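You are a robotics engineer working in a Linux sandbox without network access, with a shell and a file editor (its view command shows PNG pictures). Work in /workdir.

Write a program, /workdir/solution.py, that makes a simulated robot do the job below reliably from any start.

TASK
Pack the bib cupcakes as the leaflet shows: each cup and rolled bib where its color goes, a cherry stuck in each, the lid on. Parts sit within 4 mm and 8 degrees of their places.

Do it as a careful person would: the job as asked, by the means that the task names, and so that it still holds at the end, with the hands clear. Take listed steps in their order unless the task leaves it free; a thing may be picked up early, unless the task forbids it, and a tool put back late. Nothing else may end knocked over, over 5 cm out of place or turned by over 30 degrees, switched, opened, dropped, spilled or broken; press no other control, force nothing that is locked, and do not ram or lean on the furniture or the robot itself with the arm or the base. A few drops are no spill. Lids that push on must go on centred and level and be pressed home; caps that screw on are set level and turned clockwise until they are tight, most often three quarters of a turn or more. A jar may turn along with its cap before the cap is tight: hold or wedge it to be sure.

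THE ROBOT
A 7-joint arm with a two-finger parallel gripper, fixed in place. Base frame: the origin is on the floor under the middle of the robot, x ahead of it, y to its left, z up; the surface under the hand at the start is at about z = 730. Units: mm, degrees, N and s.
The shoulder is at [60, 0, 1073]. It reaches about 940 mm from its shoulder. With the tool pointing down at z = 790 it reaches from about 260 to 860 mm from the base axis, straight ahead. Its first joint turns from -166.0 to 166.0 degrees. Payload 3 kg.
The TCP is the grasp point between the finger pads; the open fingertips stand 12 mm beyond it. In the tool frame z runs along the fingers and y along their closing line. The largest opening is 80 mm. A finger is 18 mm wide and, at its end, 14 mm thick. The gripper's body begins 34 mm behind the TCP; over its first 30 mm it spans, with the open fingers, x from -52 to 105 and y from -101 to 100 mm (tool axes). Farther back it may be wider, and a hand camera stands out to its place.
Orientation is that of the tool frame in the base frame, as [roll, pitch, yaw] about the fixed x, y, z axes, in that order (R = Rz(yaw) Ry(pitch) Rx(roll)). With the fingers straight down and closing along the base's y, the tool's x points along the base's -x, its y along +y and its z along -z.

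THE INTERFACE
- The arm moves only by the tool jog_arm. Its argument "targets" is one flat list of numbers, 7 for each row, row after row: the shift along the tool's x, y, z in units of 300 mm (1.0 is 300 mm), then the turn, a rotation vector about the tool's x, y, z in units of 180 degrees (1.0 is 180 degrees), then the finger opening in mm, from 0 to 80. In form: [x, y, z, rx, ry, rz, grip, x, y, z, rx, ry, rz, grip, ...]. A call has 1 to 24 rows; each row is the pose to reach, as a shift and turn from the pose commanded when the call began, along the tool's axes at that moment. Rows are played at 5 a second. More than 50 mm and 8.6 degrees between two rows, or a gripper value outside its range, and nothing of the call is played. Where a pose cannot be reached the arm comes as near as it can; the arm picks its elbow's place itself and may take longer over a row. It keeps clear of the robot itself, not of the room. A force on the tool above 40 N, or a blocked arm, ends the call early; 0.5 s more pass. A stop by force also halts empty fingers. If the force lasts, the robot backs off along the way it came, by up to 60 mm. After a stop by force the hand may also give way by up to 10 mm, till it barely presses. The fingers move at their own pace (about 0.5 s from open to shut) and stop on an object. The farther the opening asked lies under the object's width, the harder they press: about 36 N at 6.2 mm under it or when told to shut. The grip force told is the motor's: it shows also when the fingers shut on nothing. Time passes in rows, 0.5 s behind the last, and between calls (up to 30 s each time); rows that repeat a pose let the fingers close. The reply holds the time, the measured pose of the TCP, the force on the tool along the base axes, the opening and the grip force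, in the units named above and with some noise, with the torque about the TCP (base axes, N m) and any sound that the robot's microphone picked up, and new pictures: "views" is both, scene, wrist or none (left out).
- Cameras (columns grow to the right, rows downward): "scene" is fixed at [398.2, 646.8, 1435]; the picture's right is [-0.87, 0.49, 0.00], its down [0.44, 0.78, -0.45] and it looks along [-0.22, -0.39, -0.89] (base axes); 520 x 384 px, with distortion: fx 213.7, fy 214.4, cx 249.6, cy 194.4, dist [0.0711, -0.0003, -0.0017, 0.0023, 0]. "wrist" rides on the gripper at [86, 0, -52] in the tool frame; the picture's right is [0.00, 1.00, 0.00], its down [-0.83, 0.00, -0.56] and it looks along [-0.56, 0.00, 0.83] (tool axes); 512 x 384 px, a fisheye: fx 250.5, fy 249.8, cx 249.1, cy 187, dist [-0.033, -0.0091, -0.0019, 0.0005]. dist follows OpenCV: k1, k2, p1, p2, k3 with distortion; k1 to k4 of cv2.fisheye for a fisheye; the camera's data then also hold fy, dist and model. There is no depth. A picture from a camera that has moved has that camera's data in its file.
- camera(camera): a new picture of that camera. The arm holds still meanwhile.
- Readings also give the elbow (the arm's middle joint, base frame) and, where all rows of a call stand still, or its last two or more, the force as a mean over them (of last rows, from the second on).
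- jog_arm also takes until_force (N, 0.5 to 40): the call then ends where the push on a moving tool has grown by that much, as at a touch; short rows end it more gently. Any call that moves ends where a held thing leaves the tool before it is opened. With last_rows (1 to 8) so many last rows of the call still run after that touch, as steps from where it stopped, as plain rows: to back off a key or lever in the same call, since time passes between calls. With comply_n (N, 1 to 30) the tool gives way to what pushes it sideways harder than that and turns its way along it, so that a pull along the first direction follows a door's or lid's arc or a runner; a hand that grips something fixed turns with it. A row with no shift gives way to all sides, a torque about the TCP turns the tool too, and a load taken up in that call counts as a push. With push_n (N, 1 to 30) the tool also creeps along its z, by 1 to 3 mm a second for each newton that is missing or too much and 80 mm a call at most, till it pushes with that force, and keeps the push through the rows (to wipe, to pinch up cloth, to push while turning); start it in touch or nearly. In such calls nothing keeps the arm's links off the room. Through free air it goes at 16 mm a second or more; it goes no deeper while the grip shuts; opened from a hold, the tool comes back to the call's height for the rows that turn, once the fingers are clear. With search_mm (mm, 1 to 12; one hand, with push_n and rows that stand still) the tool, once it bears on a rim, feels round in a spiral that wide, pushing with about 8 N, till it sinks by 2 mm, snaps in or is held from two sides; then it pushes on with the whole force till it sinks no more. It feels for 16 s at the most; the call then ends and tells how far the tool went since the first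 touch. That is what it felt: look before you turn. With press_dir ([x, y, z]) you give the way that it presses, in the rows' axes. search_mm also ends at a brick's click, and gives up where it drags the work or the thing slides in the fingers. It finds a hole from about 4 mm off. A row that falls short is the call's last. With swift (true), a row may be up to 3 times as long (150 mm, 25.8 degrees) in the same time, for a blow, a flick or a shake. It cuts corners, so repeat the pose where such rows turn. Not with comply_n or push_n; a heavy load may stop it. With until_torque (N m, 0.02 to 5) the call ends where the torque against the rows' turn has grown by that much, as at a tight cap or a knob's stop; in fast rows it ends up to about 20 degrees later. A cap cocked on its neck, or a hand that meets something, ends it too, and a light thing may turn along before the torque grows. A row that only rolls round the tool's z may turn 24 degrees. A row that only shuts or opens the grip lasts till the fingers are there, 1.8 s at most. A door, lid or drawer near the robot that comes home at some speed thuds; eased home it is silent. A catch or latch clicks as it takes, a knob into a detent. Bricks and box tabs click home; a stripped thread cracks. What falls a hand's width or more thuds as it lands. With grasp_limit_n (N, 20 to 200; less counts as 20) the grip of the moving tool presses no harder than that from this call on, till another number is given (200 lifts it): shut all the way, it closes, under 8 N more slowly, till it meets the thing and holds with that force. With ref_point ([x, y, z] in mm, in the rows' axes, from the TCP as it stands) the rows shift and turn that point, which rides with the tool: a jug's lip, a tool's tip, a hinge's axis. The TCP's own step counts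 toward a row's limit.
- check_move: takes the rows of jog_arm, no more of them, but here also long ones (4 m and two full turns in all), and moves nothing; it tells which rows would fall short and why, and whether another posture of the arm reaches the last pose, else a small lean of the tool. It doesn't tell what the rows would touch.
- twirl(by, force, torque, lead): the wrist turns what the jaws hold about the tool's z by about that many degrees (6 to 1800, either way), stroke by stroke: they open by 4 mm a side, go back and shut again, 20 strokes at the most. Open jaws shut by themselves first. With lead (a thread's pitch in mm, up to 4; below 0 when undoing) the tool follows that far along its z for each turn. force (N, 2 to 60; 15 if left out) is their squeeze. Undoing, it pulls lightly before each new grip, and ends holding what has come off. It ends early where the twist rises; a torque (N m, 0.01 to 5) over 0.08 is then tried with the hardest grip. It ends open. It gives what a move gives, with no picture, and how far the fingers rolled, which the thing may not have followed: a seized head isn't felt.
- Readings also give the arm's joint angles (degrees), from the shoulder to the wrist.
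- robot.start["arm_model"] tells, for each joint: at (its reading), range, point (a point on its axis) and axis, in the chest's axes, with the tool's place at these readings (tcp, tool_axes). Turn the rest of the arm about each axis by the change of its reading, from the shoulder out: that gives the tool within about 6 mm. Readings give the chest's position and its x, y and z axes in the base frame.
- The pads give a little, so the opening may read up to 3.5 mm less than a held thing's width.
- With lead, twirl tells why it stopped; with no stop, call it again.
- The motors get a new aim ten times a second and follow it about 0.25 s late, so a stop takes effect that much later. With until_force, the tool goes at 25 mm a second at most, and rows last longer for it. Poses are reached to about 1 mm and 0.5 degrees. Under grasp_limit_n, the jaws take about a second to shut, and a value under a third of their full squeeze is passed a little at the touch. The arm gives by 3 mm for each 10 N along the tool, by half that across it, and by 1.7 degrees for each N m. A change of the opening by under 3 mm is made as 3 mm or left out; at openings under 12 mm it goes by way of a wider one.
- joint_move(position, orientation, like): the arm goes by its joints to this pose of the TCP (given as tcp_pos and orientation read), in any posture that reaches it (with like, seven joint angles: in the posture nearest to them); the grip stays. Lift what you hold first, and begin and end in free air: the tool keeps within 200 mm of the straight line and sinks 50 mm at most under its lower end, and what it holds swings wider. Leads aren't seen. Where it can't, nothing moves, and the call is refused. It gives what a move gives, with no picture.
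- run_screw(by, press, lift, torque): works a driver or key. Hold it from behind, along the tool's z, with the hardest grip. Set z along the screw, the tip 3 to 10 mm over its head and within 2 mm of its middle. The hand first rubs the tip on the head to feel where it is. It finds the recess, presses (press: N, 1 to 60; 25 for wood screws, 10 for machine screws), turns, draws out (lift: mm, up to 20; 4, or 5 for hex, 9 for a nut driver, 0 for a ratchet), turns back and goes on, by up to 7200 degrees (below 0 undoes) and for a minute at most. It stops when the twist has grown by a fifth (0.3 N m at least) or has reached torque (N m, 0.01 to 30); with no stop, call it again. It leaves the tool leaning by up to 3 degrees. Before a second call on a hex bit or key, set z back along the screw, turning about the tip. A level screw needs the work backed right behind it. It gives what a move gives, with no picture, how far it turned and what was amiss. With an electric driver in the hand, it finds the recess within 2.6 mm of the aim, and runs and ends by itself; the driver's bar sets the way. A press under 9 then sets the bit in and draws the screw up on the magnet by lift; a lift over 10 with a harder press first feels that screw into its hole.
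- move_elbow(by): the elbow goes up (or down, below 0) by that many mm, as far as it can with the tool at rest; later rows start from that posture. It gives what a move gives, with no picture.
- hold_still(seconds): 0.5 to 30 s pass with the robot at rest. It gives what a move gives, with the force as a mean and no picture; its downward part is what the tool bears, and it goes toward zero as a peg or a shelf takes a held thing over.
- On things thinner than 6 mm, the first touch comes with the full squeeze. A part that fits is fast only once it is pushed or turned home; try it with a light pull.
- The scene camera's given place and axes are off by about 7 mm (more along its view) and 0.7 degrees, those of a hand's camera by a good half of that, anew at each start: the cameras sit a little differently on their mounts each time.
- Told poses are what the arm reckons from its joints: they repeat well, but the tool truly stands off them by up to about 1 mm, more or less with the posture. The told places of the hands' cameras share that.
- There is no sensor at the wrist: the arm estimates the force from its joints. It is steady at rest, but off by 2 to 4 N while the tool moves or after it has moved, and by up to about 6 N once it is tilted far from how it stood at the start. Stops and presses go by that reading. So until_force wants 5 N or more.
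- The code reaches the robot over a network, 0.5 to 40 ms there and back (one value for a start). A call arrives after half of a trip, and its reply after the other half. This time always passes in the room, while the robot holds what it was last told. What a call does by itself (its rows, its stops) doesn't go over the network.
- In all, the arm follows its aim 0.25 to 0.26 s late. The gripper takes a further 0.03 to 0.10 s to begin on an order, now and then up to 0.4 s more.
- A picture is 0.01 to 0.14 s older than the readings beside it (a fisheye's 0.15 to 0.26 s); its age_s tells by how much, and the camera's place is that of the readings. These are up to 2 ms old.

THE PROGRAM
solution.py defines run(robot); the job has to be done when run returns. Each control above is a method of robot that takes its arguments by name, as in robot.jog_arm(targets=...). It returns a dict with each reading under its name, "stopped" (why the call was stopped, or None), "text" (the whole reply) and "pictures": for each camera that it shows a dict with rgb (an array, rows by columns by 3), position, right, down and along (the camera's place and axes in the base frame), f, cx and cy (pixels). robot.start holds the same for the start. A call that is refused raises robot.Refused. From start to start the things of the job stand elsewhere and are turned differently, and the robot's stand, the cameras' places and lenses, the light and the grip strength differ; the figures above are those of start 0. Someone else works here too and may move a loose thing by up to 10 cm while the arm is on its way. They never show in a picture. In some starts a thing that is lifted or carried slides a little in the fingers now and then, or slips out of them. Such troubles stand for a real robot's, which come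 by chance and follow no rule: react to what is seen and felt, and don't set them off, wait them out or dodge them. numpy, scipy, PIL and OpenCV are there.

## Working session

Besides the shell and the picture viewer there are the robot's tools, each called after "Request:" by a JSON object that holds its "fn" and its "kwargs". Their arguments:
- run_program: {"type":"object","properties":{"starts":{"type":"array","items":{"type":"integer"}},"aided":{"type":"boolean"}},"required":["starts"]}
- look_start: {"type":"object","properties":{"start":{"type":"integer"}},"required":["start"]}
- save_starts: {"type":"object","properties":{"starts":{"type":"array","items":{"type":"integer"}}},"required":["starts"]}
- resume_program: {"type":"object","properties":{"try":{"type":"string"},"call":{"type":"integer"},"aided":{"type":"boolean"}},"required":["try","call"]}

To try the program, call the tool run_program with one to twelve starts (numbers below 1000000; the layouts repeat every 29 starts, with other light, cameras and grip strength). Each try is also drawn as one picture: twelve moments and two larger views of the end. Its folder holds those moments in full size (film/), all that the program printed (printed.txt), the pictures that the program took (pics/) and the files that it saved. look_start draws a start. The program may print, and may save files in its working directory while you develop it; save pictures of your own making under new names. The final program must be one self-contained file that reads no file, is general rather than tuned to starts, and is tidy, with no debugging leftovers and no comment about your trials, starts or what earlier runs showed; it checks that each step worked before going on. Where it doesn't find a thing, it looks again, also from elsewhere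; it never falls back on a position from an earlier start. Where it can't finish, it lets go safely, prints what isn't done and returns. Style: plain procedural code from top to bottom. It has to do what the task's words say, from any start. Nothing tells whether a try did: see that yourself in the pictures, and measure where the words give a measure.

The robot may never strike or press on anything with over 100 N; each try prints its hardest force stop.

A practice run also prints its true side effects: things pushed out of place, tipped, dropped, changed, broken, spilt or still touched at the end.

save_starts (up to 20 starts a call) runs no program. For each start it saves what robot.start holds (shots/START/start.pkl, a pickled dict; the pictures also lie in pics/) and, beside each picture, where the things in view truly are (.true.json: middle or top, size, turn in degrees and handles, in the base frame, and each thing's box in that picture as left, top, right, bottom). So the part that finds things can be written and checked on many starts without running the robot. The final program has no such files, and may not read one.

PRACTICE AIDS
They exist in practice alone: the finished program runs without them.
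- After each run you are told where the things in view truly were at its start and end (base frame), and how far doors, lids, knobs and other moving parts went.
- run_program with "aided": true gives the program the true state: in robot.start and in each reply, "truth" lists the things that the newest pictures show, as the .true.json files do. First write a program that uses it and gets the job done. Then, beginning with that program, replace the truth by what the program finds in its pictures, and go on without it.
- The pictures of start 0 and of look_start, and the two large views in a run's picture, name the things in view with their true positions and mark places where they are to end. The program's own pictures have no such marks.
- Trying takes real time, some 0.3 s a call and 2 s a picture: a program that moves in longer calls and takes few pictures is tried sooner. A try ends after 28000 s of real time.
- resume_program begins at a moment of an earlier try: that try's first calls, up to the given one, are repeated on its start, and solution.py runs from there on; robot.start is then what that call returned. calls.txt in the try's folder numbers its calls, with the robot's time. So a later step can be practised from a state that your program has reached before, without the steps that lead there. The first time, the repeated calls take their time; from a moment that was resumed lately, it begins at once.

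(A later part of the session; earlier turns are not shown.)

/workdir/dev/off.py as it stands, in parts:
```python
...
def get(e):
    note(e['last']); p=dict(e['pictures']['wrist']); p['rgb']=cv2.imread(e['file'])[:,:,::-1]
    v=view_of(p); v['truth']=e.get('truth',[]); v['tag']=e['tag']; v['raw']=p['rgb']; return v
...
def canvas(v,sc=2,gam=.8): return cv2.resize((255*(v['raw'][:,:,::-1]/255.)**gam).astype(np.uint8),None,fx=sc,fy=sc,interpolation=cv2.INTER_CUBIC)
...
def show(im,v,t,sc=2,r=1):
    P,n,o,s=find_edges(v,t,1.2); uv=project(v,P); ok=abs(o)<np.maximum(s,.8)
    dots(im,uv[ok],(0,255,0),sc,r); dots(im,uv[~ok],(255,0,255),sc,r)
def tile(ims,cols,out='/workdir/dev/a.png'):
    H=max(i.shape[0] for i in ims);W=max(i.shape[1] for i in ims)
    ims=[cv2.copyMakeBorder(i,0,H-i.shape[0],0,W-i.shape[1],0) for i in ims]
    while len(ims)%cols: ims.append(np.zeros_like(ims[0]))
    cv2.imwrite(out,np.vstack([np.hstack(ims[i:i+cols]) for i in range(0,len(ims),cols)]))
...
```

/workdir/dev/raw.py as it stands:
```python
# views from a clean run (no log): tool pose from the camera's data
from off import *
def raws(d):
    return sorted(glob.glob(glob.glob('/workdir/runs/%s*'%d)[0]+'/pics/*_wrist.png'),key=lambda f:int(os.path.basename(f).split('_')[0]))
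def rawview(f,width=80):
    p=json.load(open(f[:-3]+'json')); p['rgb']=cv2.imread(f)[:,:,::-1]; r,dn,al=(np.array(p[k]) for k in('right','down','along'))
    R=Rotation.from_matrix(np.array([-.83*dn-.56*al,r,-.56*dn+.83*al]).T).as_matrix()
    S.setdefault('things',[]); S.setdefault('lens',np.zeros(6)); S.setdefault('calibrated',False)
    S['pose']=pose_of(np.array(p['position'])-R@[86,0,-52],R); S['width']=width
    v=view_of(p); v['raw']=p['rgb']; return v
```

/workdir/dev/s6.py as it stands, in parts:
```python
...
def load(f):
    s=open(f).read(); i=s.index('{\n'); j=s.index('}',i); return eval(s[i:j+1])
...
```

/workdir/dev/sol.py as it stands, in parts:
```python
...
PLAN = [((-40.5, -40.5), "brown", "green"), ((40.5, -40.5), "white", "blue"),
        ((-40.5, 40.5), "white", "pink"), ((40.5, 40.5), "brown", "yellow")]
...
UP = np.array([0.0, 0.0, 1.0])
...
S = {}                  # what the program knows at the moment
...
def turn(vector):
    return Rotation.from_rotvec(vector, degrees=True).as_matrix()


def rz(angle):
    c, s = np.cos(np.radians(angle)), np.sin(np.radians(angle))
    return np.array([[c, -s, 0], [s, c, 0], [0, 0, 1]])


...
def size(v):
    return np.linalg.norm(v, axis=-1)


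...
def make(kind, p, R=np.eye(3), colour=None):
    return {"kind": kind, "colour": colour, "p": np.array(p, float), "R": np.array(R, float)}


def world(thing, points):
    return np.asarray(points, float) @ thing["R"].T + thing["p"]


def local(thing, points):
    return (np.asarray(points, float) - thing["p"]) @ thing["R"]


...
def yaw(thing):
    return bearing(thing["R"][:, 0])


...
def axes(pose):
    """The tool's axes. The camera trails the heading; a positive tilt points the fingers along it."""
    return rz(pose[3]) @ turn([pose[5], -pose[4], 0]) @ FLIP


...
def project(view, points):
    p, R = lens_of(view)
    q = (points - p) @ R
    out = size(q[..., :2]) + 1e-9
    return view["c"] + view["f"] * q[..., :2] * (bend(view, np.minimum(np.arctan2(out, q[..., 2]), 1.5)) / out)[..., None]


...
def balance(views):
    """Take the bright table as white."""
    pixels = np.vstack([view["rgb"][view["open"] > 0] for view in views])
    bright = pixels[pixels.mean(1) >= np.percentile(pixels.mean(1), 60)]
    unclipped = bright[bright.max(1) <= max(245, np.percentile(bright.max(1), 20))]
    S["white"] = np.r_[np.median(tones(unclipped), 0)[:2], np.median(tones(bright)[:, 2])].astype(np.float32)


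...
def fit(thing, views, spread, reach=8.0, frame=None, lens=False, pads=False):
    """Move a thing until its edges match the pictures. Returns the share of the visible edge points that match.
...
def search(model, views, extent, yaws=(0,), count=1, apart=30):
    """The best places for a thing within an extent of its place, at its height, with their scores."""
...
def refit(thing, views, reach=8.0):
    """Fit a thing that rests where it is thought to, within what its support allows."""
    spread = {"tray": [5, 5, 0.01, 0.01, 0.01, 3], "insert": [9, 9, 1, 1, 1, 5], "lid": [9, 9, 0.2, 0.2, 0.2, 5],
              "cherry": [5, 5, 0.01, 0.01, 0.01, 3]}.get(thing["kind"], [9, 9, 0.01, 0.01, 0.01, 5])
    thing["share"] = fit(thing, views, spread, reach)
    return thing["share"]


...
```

View /workdir/dev/a.png

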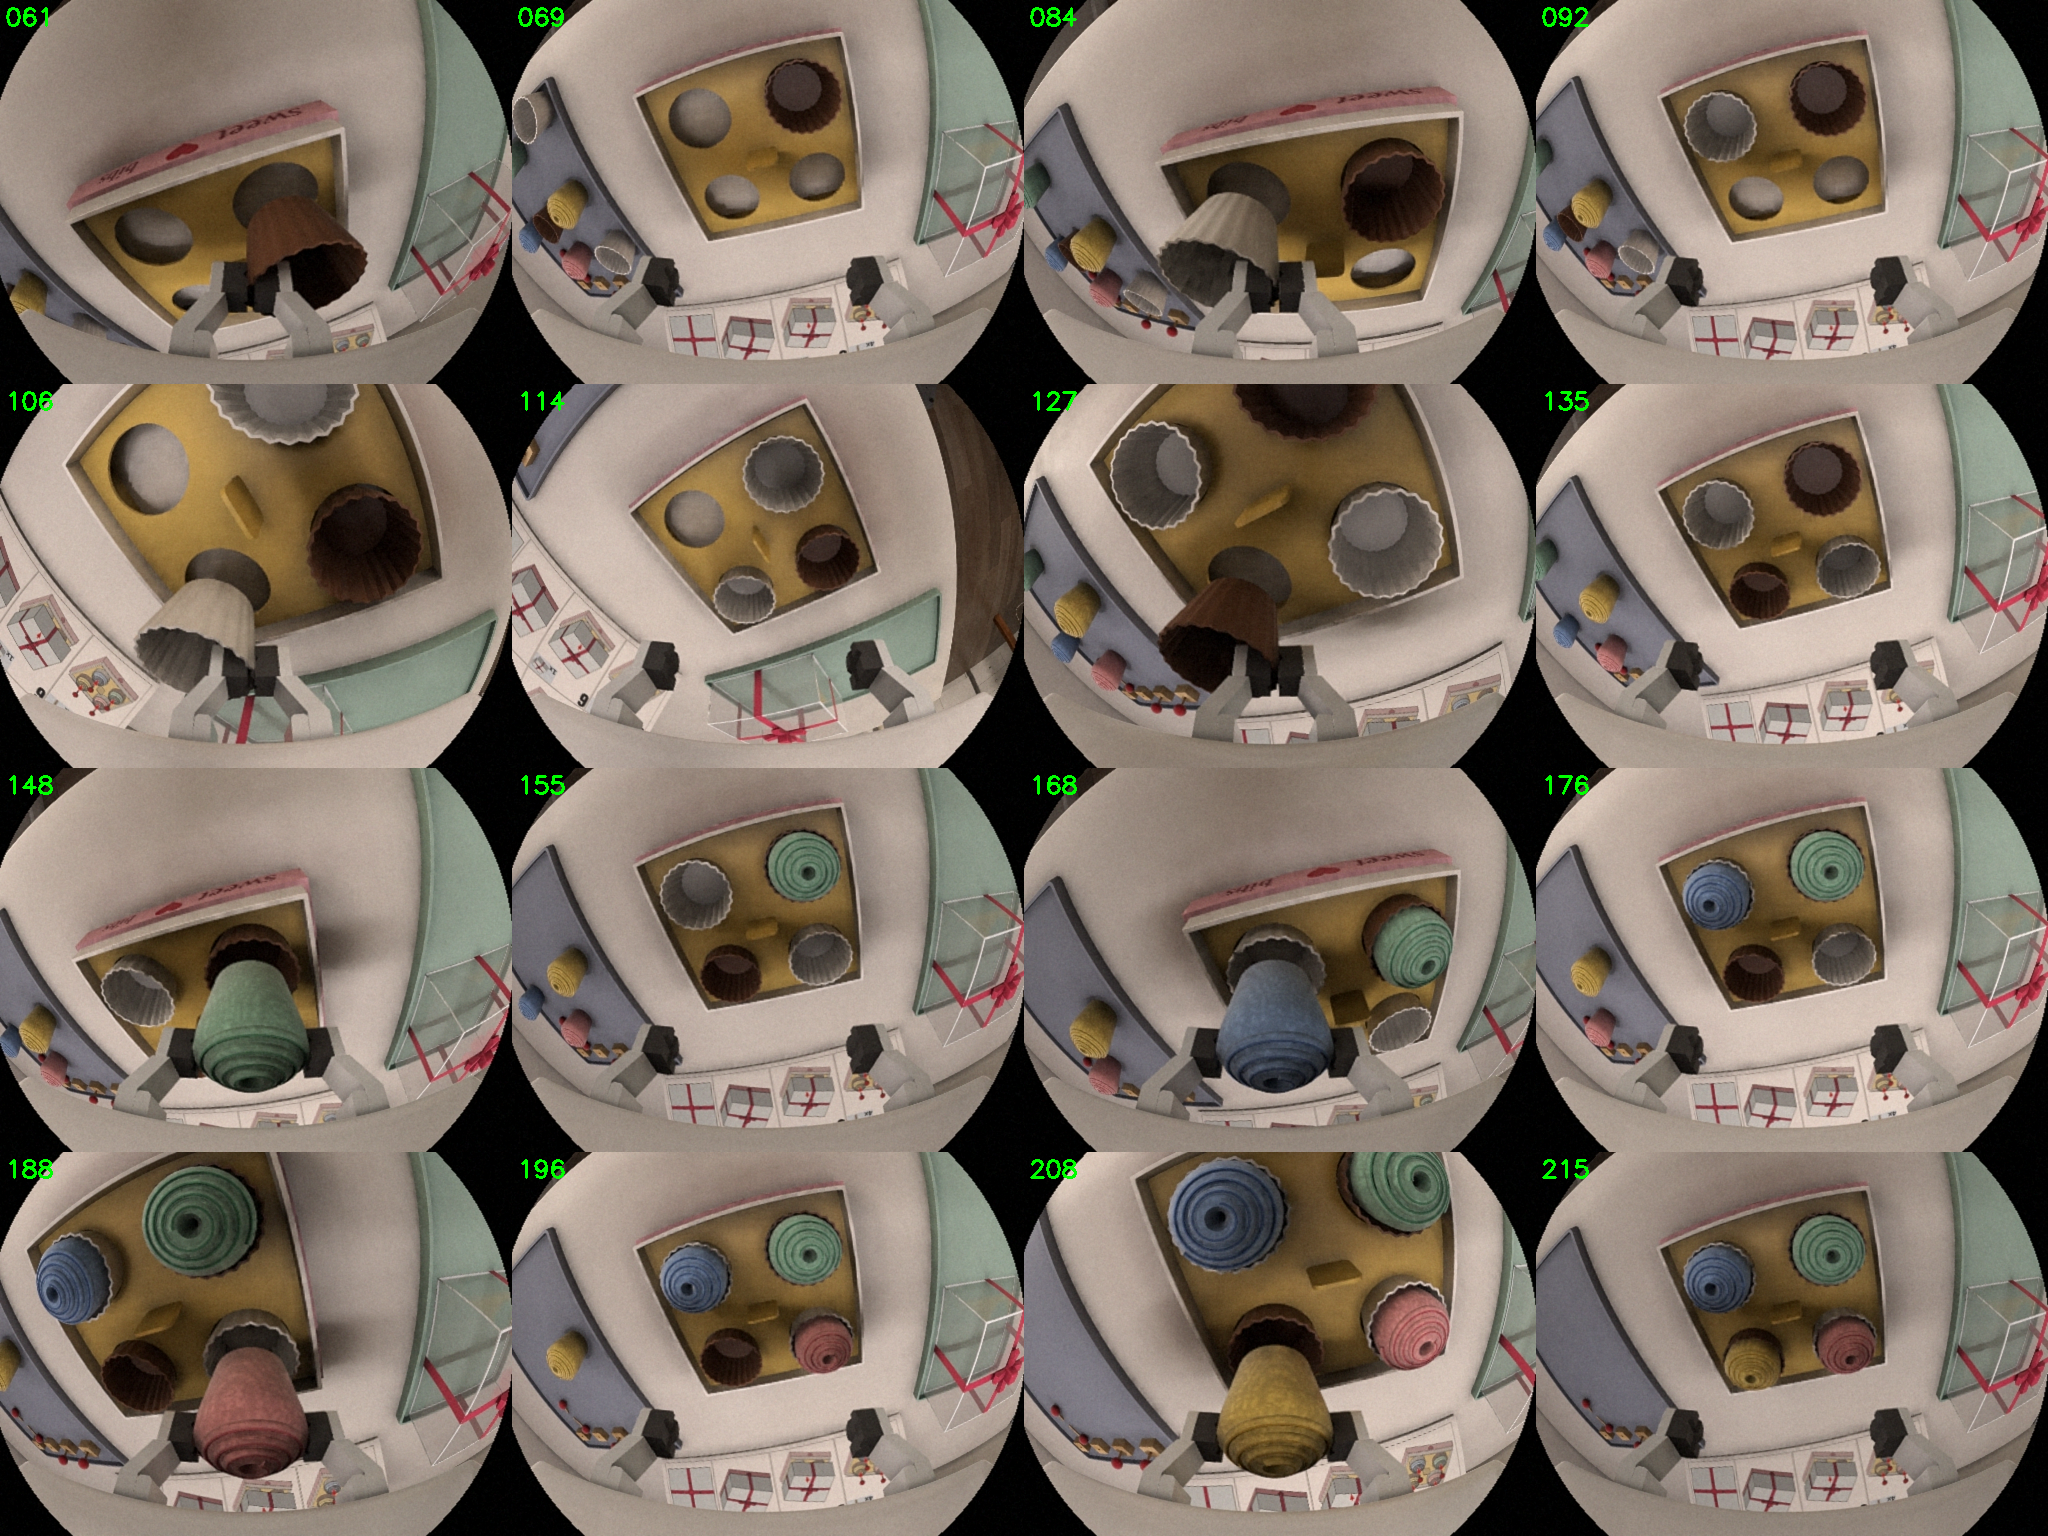

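```bash
cd /workdir/dev; ls ../runs/043_start273 ../runs/037_start250; cat hook.py | head -80; cat > s8.py <<'E'
import glob,pickle,numpy as np,collections
T=collections.defaultdict(list)
for d in sorted(glob.glob('/workdir/runs/0[234]*')):
    try: L=pickle.load(open(d+'/log.pkl','rb'))
    except Exception: continue
    tr=[e['truth'] for e in L if e.get('truth')]
    if not tr: continue
    for last in tr[::-1][:6]:
        if any(t['name']=='clear lid' and abs(t['centre'][2]-800)<2 for t in last) and sum(t['name']=='felt cherry pick' for t in last)==4:
            for t in last: T[t['name']].append(t['tilt'])
            break
for k,v in T.items(): print(k,sorted(collections.Counter(v).items()))
E
python s8.py
```

```text
../runs/037_start250:
calls.txt
film
film.png
log.pkl
pics
printed.txt
solution.py
trace.txt

../runs/043_start273:
calls.txt
film
film.png
pics
printed.txt
solution.py


# ---------------- dev: recording and tracing
import pickle, time, copy, traceback
np.set_printoptions(suppress=True, precision=1, linewidth=170)
KIND={'cupcake box':'box','card insert':'insert','clear lid':'lid','baking cup':'cup','rolled bib':'bib','felt cherry pick':'cherry','bib tray':'tray'}
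class Rec:
    def __init__(s, robot):
        s.r = robot; s.start = robot.start; s.Refused = robot.Refused; s.log = []; s.n = 0; s.pic = 0; s.stack = []; s.shares = []
        s.truth = robot.start.get('truth', []); s.add('start', {}, robot.start); s.out = open('trace.txt', 'w')
    def add(s, call, kw, rep):
        e = {k: v for k, v in rep.items() if k not in ('pictures', 'text')}
        e['n'] = s.n; e['call'] = call; e['tag'] = '/'.join(s.stack); e['kw'] = {k: v for k, v in kw.items() if k != 'targets'}
        e['row'] = kw.get('targets', [])[-7:]
        e['text'] = [l for l in rep['text'].split('\n') if l.split(':')[0] not in rep]
        e['pictures'] = {c: {k: v for k, v in p.items() if k != 'rgb'} for c, p in (rep.get('pictures') or {}).items()}
        if e['pictures'] and 'truth' in rep: s.truth = rep['truth']
        if e['pictures'] and s.n: s.pic += 1
        if s.n: e['S'] = copy.deepcopy({k: v for k, v in S.items() if k not in ('robot', 'arm')})
        s.log.append(e)
        if s.n and rep.get('stopped'): say('STOP', rep['stopped'][:70], np.array(rep['tcp_pos']), 'F', np.array(rep['wrist_force']), 'w', rep['gripper_width'])
        if call == 'joint_move': say('elbow', np.array(rep['joint angles']).round(), 't', rep['time_s'], 'moved', np.array(rep['tcp_pos']) - S['pose'][:3])
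        for k in rep:
            if 'sound' in k: say('SOUND', rep[k])
    def __getattr__(s, call):
        def f(**kw):
            drop = call == 'jog_arm' and inject(s, kw)
            rep = getattr(s.r, call)(**kw); s.n += 1
            if drop: rep = dict(rep, stopped='test drop')
            pass; s.add(call, kw, rep); return rep
        return f
DROP = {}
PLANNED = {}
def inject(s, kw):
    ld = S.get('load')
    if ld is None or ld['kind'] not in DROP or s.stack not in (['take'], ['bring']): return False
    key = (ld['kind'], ld['colour'], len(open_tasks()))
    if key not in PLANNED:
        rng = np.random.default_rng(int(abs(S['box']['p'][0] * 1000)) + len(open_tasks()))
        PLANNED[key] = None if rng.random() > DROP[ld['kind']] else rng.uniform(-0.3, 0.95)
    f = PLANNED[key]; T = np.array(kw['targets']).reshape(-1, 7)
    if f is None or np.linalg.norm(T[-1, :3]) * 300 < 55 or (s.stack == ['take'] and f >= 0): return False
    k = len(T) - 2 if f < 0 else min(int(f * len(T)), len(T) - 2)
    T = np.vstack([T, T[-1:], T[-1:]])[:k + 3]; T[k + 1:, 6] = min(80, S['width'] + 16); kw['targets'] = T.ravel().tolist()
    PLANNED[key] = None; say('DROP', name(ld), '%.2f' % f)
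    return True
def say(*a):
    R = S['robot']; print('c%d p%d %s:' % (R.n, R.pic, '/'.join(R.stack[-2:])), *a, file=R.out, flush=True)
def versus(t):
    mid = world(t, UP * {'box':18,'insert':24,'lid':48,'cup':19,'bib':28,'tray':9,'cherry':-12.7}.get(t['kind'], 0))
    T = [x for x in S['robot'].truth if KIND.get(x['name']) == t['kind']]
    if not T: return 'at %s lean %.0f' % (t['p'], lean(t))
    x = min(T, key=lambda x: size(mid - x['centre'])); out = 'err %s' % (mid - x['centre'])
    if t['kind'] in ('box', 'insert', 'lid', 'tray'): out += ' yaw %.1f' % wrap(yaw(t) - x['yaw'], 90)
    if t['kind'] == 'cherry' and x['tilt'] > 45: out += ' dir %.0f' % wrap(bearing(-t['R'][:, 2]) - x['yaw'] - 90)
    return out + ' lean %.1f/%d' % (lean(t), x['tilt'])
def trace(fname):
    f = globals()[fname]
    def g(*a, **k):
        R = S['robot']; R.stack.append(fname); t0 = time.process_time()
        try: r = f(*a, **k)
        except Trouble as e:
            if not getattr(e, 'said', 0): say('TROUBLE', e); e.said = 1
            raise
        finally: R.stack.pop()
        if fname == 'take': say('took', name(S['load']), 'pose', S['pose'].round(), 'w', S['width'], 'j', S['joints'].round())
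        if fname == 'lower': say('seated' if r else 'JAM', 'pose', S['pose'], 'dz %.1f' % (S['pose'][2] - a[0][2]), 'j', S['joints'].round())
        if fname in ('examine', 'find_flat'): t = a[0] if fname == 'examine' else r; say(fname, name(t), t['p'], versus(t), {k: round(float(t[k]), 2) for k in ('score', 'share', 'mark') if k in t})
        if fname == "spots_near": say("spots", a[1], [(t["p"].round().tolist(), round(float(t["score"]), 2)) for t in r])
        if fname == 'lifts_tray': say('lifts', r)
        if fname == "slide_tray": say("slid", a[0], S["tray"]["p"])
        if fname == 'sweep': say('swept to', r['p'])
        if fname == 'measure_load': say('load', S['load']['p'], S['load']['R'][:, 2].round(2).tolist(), 'w', S['width'], versus(outside(tool_at(S['pose']), S['load'])), R.shares[0], max(R.shares), len(R.shares)); R.shares = []
        if fname == 'measure_stick': say('stick', versus(a[0]))
        if fname == 'calibrate': say('lens', S['lens'].round(2).tolist(), [(t['kind'], round(float(t.get('score', 0)), 2)) for t in S['things']])
        if fname == 'plan_grip' and (r is None or time.process_time() - t0 > 3): say('plan', r, '%.1fs' % (time.process_time() - t0))
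        if fname == 'read_tray': say('tray', [(name(t) + '*' * int(lying(t)), round(float(t.get('share', t.get('score', 0))), 2)) for t in S['things'] if t['kind'] in ROUND and 'score' in t and not t.get('packed')])
        return r
    globals()[fname] = g
for _n in '''survey calibrate find_front find_box inspect read_tray take check_near plan_grip bring measure_load let_go confirm measure_stick lay_out
cupcake box [(0, 30)]
card insert [(0, 30)]
clear lid [(0, 30)]
baking cup [(0, 120)]
rolled bib [(0, 120)]
felt cherry pick [(0, 9), (1, 1), (2, 15), (3, 16), (4, 44), (5, 33), (57, 1), (78, 1)]
lid tray [(0, 17)]
bib tray [(0, 10)]
bib cupcake leaflet [(0, 3)]
```

```bash
cd /workdir/dev; cat > s9.py <<'E'
from off import *
np.set_printoptions(precision=2)
A=[]
for d in sorted(glob.glob('/workdir/runs/0[34]*')):
    try: L=pickle.load(open(d+'/log.pkl','rb'))
    except Exception: continue
    E=[e for e in L if e.get('truth') and 'S' in e]
    for e in E[::-1][:6]:
        last=e['truth']; ch=[t for t in last if t['name']=='felt cherry pick' and abs(t['centre'][2]-791)<2]
        bx=[t for t in last if t['name']=='cupcake box']
        if len(ch)==4 and bx:
            tb=make('box',bx[0]['centre'],rz(bx[0]['yaw']))
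            # first measurement of each bib, before its cherry
            for place,_,col in PLAN:
                for g in L:
                    if 'S' not in g: continue
                    b=[t for t in g['S']['things'] if t.get('packed')==('bib',col,place)]
                    if b and 'confirm' not in g['tag'] and 'let_go' not in g['tag']:
                        m=local(g['S']['box'],b[0]['p'])[:2]-place
                        c=min((local(tb,t['centre'])[:2]-place for t in ch),key=size)
                        bb=min((local(tb,t['centre'])[:2]-place for t in last if t['name']=='rolled bib'),key=size)
                        A.append(np.r_[m,bb,c]); break
            break
A=np.array(A); print(len(A)); print('sd',A.std(0)); print('resid bib',(A[:,2:4]-A[:,:2]).std(0),'resid cherry',(A[:,4:]-A[:,:2]).std(0))
r=np.c_[size(A[:,:2]),size(A[:,2:4]),size(A[:,4:])]
print(r[np.argsort(-r[:,2])][:14].T); print(r[np.argsort(-r[:,0])][:14].T)
E
python s9.py
```

```text
80
sd [1.01 1.05 1.29 1.04 1.3  1.08]
resid bib [0.82 0.78] resid cherry [0.94 0.94]
[[2.85 2.65 1.55 1.52 2.41 2.03 3.02 1.7  1.76 1.97 0.73 0.7  1.55 2.81]
 [3.19 2.83 2.43 2.22 3.1  2.28 2.96 2.78 3.04 1.43 1.73 1.76 2.02 2.26]
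 [4.11 3.4  3.26 3.17 3.1  3.08 2.96 2.78 2.47 2.43 2.4  2.37 2.35 2.26]]
[[3.66 3.02 2.92 2.85 2.81 2.65 2.65 2.42 2.41 2.4  2.26 2.05 2.03 1.97]
 [1.97 2.96 2.27 3.19 2.26 2.83 2.03 1.52 3.1  1.94 3.11 1.43 2.28 1.43]
 [1.47 2.96 1.46 4.11 2.26 3.4  1.09 1.8  3.1  1.14 2.19 1.81 3.08 2.43]]
```

```bash
cd /workdir/dev; cat > s10.py <<'E'
from off import *
import collections
np.set_printoptions(precision=2)
A=collections.defaultdict(list); B=collections.defaultdict(list)
for d in sorted(glob.glob('/workdir/runs/03[67]*')):
    L=pickle.load(open(d+'/log.pkl','rb'))
    for i,e in enumerate(L):
        if e['call']=='jog_arm' and e['kw'].get('until_force')==6 and 'bring' in e['tag'] and not e['stopped']:
            s=e['S']; R=axes(s['pose']); aim=s['pose'][:3]+R@np.array(e['row'][:3])*300; H=rz(s['pose'][3])
            k=s['load']['kind']; Rm=Rotation.from_euler('xyz',e['orientation'],degrees=True).as_matrix()
            Ra=R@turn(np.array(e['row'][3:6])*180)
            foot=(np.array(e['tcp_pos'])+Rm@s['load']['p'])-(aim+Ra@s['load']['p'])
            A[k].append(np.r_[(e['tcp_pos']-aim)@H,foot@H])
            if k in('cup','bib'):
                for g in L[i:]:
                    if 'confirm' not in g['tag'] and 'let_go' not in g['tag'] and g['S']['load'] is None:
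                        held=np.array(e['tcp_pos'])+Rm@s['load']['p']
                        t=[t for t in g['S']['things'] if t['kind']==k and t.get('packed') and size((t['p']-held)[:2])<8]
                        if t:
                            t=t[0]; pl=[*t['packed'][2],0]; side=np.sign(s['load']['p'][1]) if k=='cup' else 1
                            f=np.array([1,side,1])
                            B[k].append(np.r_[((held-world(s['box'],pl))@H*f)[:2],((t['p']-world(g['S']['box'],pl))@H*f)[:2],s['pose'][4],held[2]])
                        break
for k,v in A.items(): v=np.array(v); print(k,len(v),'tcp/foot resid mean',v.mean(0),'sd',v.std(0))
for k,v in B.items():
    v=np.array(v); print(k,len(v),'held, seen: mean',v.mean(0),'sd',v.std(0),'seen-held',(v[:,2:4]-v[:,:2]).mean(0),(v[:,2:4]-v[:,:2]).std(0))
    for t in (-16,-8,0,8,16):
        m=abs(v[:,4]-t)<4
        if m.sum()>2: print('  tilt',t,m.sum(),(v[m,2:4]-v[m,:2]).mean(0),(v[m,2:4]-v[m,:2]).std(0))
E
python s10.py
```

```text
cup 95 tcp/foot resid mean [ 0.06 -0.12  0.    0.06 -0.14  0.01] sd [0.39 0.39 0.35 0.41 0.41 0.36]
bib 93 tcp/foot resid mean [ 0.03  0.01 -0.02  0.03  0.   -0.02] sd [0.35 0.37 0.35 0.37 0.41 0.35]
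cherry 91 tcp/foot resid mean [-0.    0.03  0.07 -0.    0.03  0.07] sd [0.36 0.34 0.41 0.36 0.33 0.41]
lid 16 tcp/foot resid mean [0.16 0.01 1.17 0.22 0.04 1.17] sd [0.32 0.43 0.36 0.54 0.49 0.35]
insert 1 tcp/foot resid mean [-0.27  0.05  2.2  -0.18 -0.    2.21] sd [0. 0. 0. 0. 0. 0.]
cup 95 held, seen: mean [  0.33   0.02   0.22  -0.03  -0.08 735.64] sd [0.74 0.61 0.84 0.69 0.25 0.64] seen-held [-0.11 -0.05] [0.72 0.52]
  tilt 0 95 [-0.11 -0.05] [0.72 0.52]
bib 93 held, seen: mean [  0.24   0.     0.09   0.08  -0.29 741.89] sd [0.71 0.65 0.65 0.84 1.45 0.71] seen-held [-0.16  0.08] [0.65 0.66]
  tilt -8 3 [-0.06  0.33] [1.01 0.6 ]
  tilt 0 90 [-0.16  0.07] [0.64 0.66]
```

```bash
cd /workdir/dev; cat > s11.py <<'E'
from off import *
for d in sorted(glob.glob('/workdir/runs/03[2-7]*')+glob.glob('/workdir/runs/02[0-9]*')):
    try: L=pickle.load(open(d+'/log.pkl','rb'))
    except Exception: continue
    for i,e in enumerate(L):
        if e.get('stopped') and 'left the tool' in e['stopped'] and e['S'].get('load') is not None:
            s=e['S']; j=max(k for k in range(i) if L[k].get('S',{}).get('load') is None)
            t0=L[j].get('time_s') or L[j-1].get('time_s') or L[j-2].get('time_s')
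            p=np.array(e['tcp_pos'])
            print(os.path.basename(d),s['load']['kind'],e['tag'],'%.1fs after grip'%(e['time_s']-t0),'from grip',(p-s['taken'][:3]).round(),'box',local(s['box'],p).round())
E
python s11.py; for d in ../runs/04[23]*; do grep -H -c "left the tool\|slipped" $d/printed.txt | grep -v ":0"; done; for d in ../runs/034*; do echo $d $(tail -1 $d/printed.txt); done
```

```text
../runs/042_start259/printed.txt:1
../runs/042_start260/printed.txt:1
../runs/042_start263/printed.txt:1
../runs/043_start277/printed.txt:1
../runs/034_start220 The box is packed.
../runs/034_start221 The box is packed.
../runs/034_start222 The box is packed.
../runs/034_start223 Not done: the lid at (0, 0) in the box.
../runs/034_start224 Not done: the lid at (0, 0) in the box.
../runs/034_start225 The box is packed.
../runs/034_start226 The box is packed.
../runs/034_start227 The box is packed.
../runs/034_start228 The box is packed.
../runs/034_start229 The box is packed.
../runs/034_start230 Not done: the lid at (0, 0) in the box.
../runs/034_start231 The box is packed.Traceback (most recent call last):
  File "/workdir/dev/s11.py", line 10, in <module>
    print(os.path.basename(d),s['load']['kind'],e['tag'],'%.1fs after grip'%(e['time_s']-t0),'from grip',(p-s['taken'][:3]).round(),'box',local(s['box'],p).round())
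                                                                                                            ~^^^^^^^^^
KeyError: 'taken'
```

```bash
cd /workdir/dev; sed -i "s/(p-s\['taken'\]\[:3\]).round()/(p-np.array(L[j].get('tcp_pos',p))).round()/" s11.py; python s11.py; cat ../runs/042_start{259,260,263}/printed.txt ../runs/043_start277/printed.txt
```

```text
021_start64 bib pack_round/bring 5.1s after grip from grip [-160.   61.   86.] box [-151.  -12.  138.]
026_start121 cherry take 3.1s after grip from grip [-0. -0. 85.] box [-265. -118.  106.]
029_start177 cherry bring 5.7s after grip from grip [-185.    4.   85.] box [  48. -121.  126.]
032_start176 bib take 2.8s after grip from grip [-1.  0. 86.] box [-189.  139.  135.]
032_start176 bib lay_out 4.8s after grip from grip [  12. -142.   43.] box [-234.  222.   73.]
033_start215 bib take 2.6s after grip from grip [-1.  0. 85.] box [ 322. -101.  134.]
033_start215 cherry lay_out 9.4s after grip from grip [-195. -115.   15.] box [320. -68.  33.]
033_start217 bib take 2.6s after grip from grip [-1.  0. 85.] box [ 350. -154.  134.]
034_start223 cherry take 3.5s after grip from grip [0. 0. 0.] box [406.  37. 127.]
034_start225 insert take 2.7s after grip from grip [ 0. -0. 84.] box [213. 182. 127.]
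034_start225 bib take 2.6s after grip from grip [-0. -0. 85.] box [-216.  -61.  134.]
034_start225 cherry take 2.2s after grip from grip [0. 0. 0.] box [-155. -225.   68.]
034_start231 bib bring 4.5s after grip from grip [-75. 103.  86.] box [-18. 174. 135.]
036_start242 cherry lay_out/take 2.9s after grip from grip [ 1.  1. 86.] box [-437.   16.  105.]
036_start243 cherry take 2.7s after grip from grip [ 0.  0. 84.] box [ 264. -124.  106.]
036_start243 cherry take 2.8s after grip from grip [-1. -0. 84.] box [ 222. -138.  107.]
037_start244 cherry bring 6.1s after grip from grip [0. 0. 0.] box [143.  75. 126.]
037_start250 cherry take 3.0s after grip from grip [ 0. -0. 84.] box [-217. -229.  107.]
037_start253 bib bring 5.7s after grip from grip [-114.  214.   85.] box [-123.  -53.  134.]
037_start254 cherry bring 7.4s after grip from grip [-230.   -4.   91.] box [-229.  -10.  112.]
037_start255 bib take 2.9s after grip from grip [ 1.  0. 85.] box [ -7. 238. 135.]
Trouble: the tray was not found.
Trouble: the arm stopped: stopped in row 4: the held thing left the tool; the commanded pose is now the measured one.
Trouble: the blue bib is not where it was.
Trouble: the cherry was too far out.
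The box is packed.
Trouble: the arm stopped: stopped in row 3: the held thing left the tool; the commanded pose is now the measured one.
The box is packed.
Trouble: the arm stopped: stopped in row 4: the held thing left the tool; the commanded pose is now the measured one.
The box is packed.
Trouble: the arm stopped: stopped in row 4: the held thing left the tool; the commanded pose is now the measured one.
Trouble: the white cup is not where it was.
The box is packed.
```

```bash
cd /workdir/dev; cat > s12.py <<'E'
from raw import *
import sys
run,x,y=sys.argv[1],float(sys.argv[2]),float(sys.argv[3]); lo,hi=int(sys.argv[4]),int(sys.argv[5])
F=raws(run); ims=[]
for f in F[lo:hi]:
    v=rawview(f)
    im=cv2.resize(cv2.imread(f),None,fx=.5,fy=.5,interpolation=cv2.INTER_AREA); cv2.putText(im,os.path.basename(f)[:3]+' %d'%v['tool']['p'][2],(3,14),0,.5,(0,255,0),2); ims.append(im)
print(len(F)); tile(ims,8)
E
python s12.py 043_start268 596 178 0 64
```

```text
108
```

View /workdir/dev/a.png

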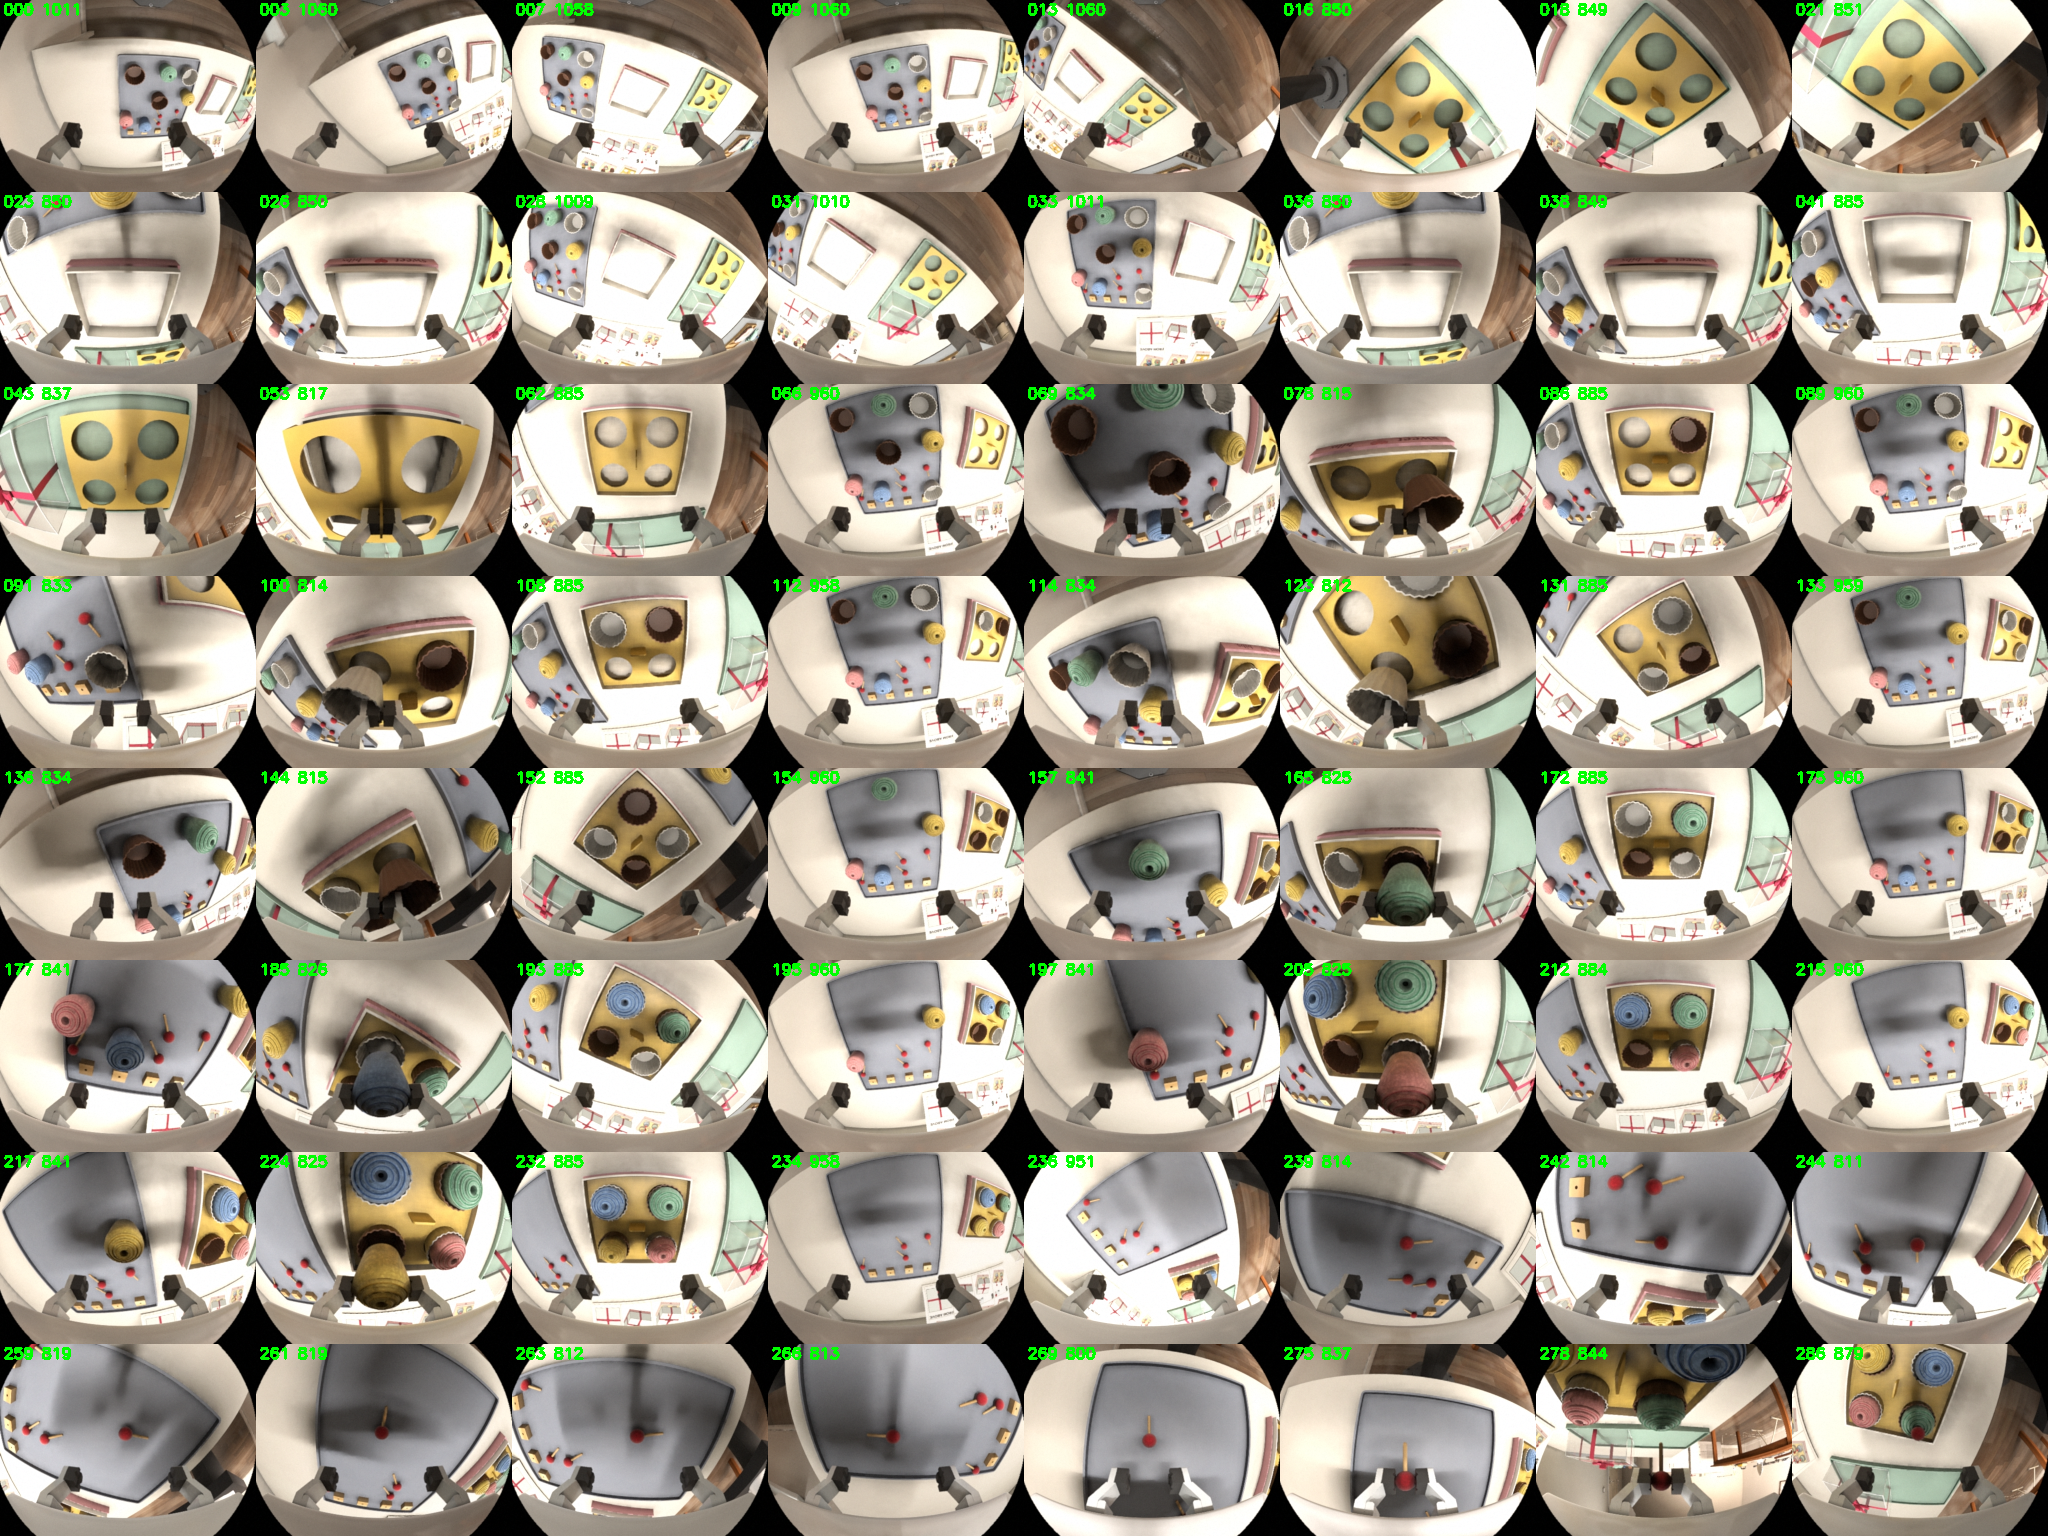

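```bash
cd /workdir/dev; cat > s13.py <<'E'
from raw import *
def recal(run,ins):
    S.clear(); F=raws(run); V=[rawview(f) for f in F[1:14]]
    far=[v for v in V if v['tool']['p'][2]>1040]; n=len(far); near=V[n:n+3]; balance(far)
    insert=search(make('insert',[ins[0],ins[1],735]),far,40,range(0,90,4))[0]
    fit(insert,far+near,[20,20,10,3,3,10],12,lens=True); fit(insert,far+near,[20,20,10,3,3,10],4,lens=True,pads=True); S['calibrated']=True
    return {int(os.path.basename(f).split('_')[0]):f for f in F}
if __name__=='__main__':
    F=recal('043_start268',(509,467)); print(S['lens'],S['white']*100); ims=[]
    for k in (23,26,28,31,33,36,38,41):
        v=rawview(F[k]); b=make('box',[596,178,730],rz(-99)); s0=search(b,[v],160,range(-44,45,2))[0]
        sh=refit(b,[v],8); print(k,'share %.2f'%sh,b['p'],'%.1f'%yaw(b),'search %.2f'%s0['score'],s0['p'])
        im=canvas(v,2,1.5); show(im,v,b); c=project(v,b['p'][None]+UP*18)[0]*2; x,y=int(np.clip(c[0]-320,0,384)),int(np.clip(c[1]-240,0,288)); ims.append(im[y:y+480,x:x+640])
    tile([ims[i] for i in (0,1,2,3,4,7)],3)
E
python s13.py
```

```text
[-0.   4.7 -3.3 -0.2 -0.2  0.1] [  5.8  -8.9 554. ]
23 share 0.67 [595.5 178.1 730. ] -98.8 search 0.64 [593. 178. 730.]
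26 share 0.42 [594.4 177.9 730. ] -99.3 search 0.54 [593. 181. 730.]
28 share 0.46 [594.9 178.  730. ] -98.8 search 0.64 [593. 175. 730.]
31 share 0.44 [595.2 178.4 730. ] -98.7 search 0.60 [596. 181. 730.]
33 share 0.53 [593.8 177.7 730. ] -98.7 search 0.75 [593. 178. 730.]
36 share 0.76 [595.1 178.  730. ] -98.7 search 0.64 [593. 178. 730.]
38 share 0.42 [595.1 178.1 730. ] -98.9 search 0.58 [593. 178. 730.]
41 share 0.67 [595.2 178.1 730. ] -98.7 search 0.50 [593. 175. 730.]
```

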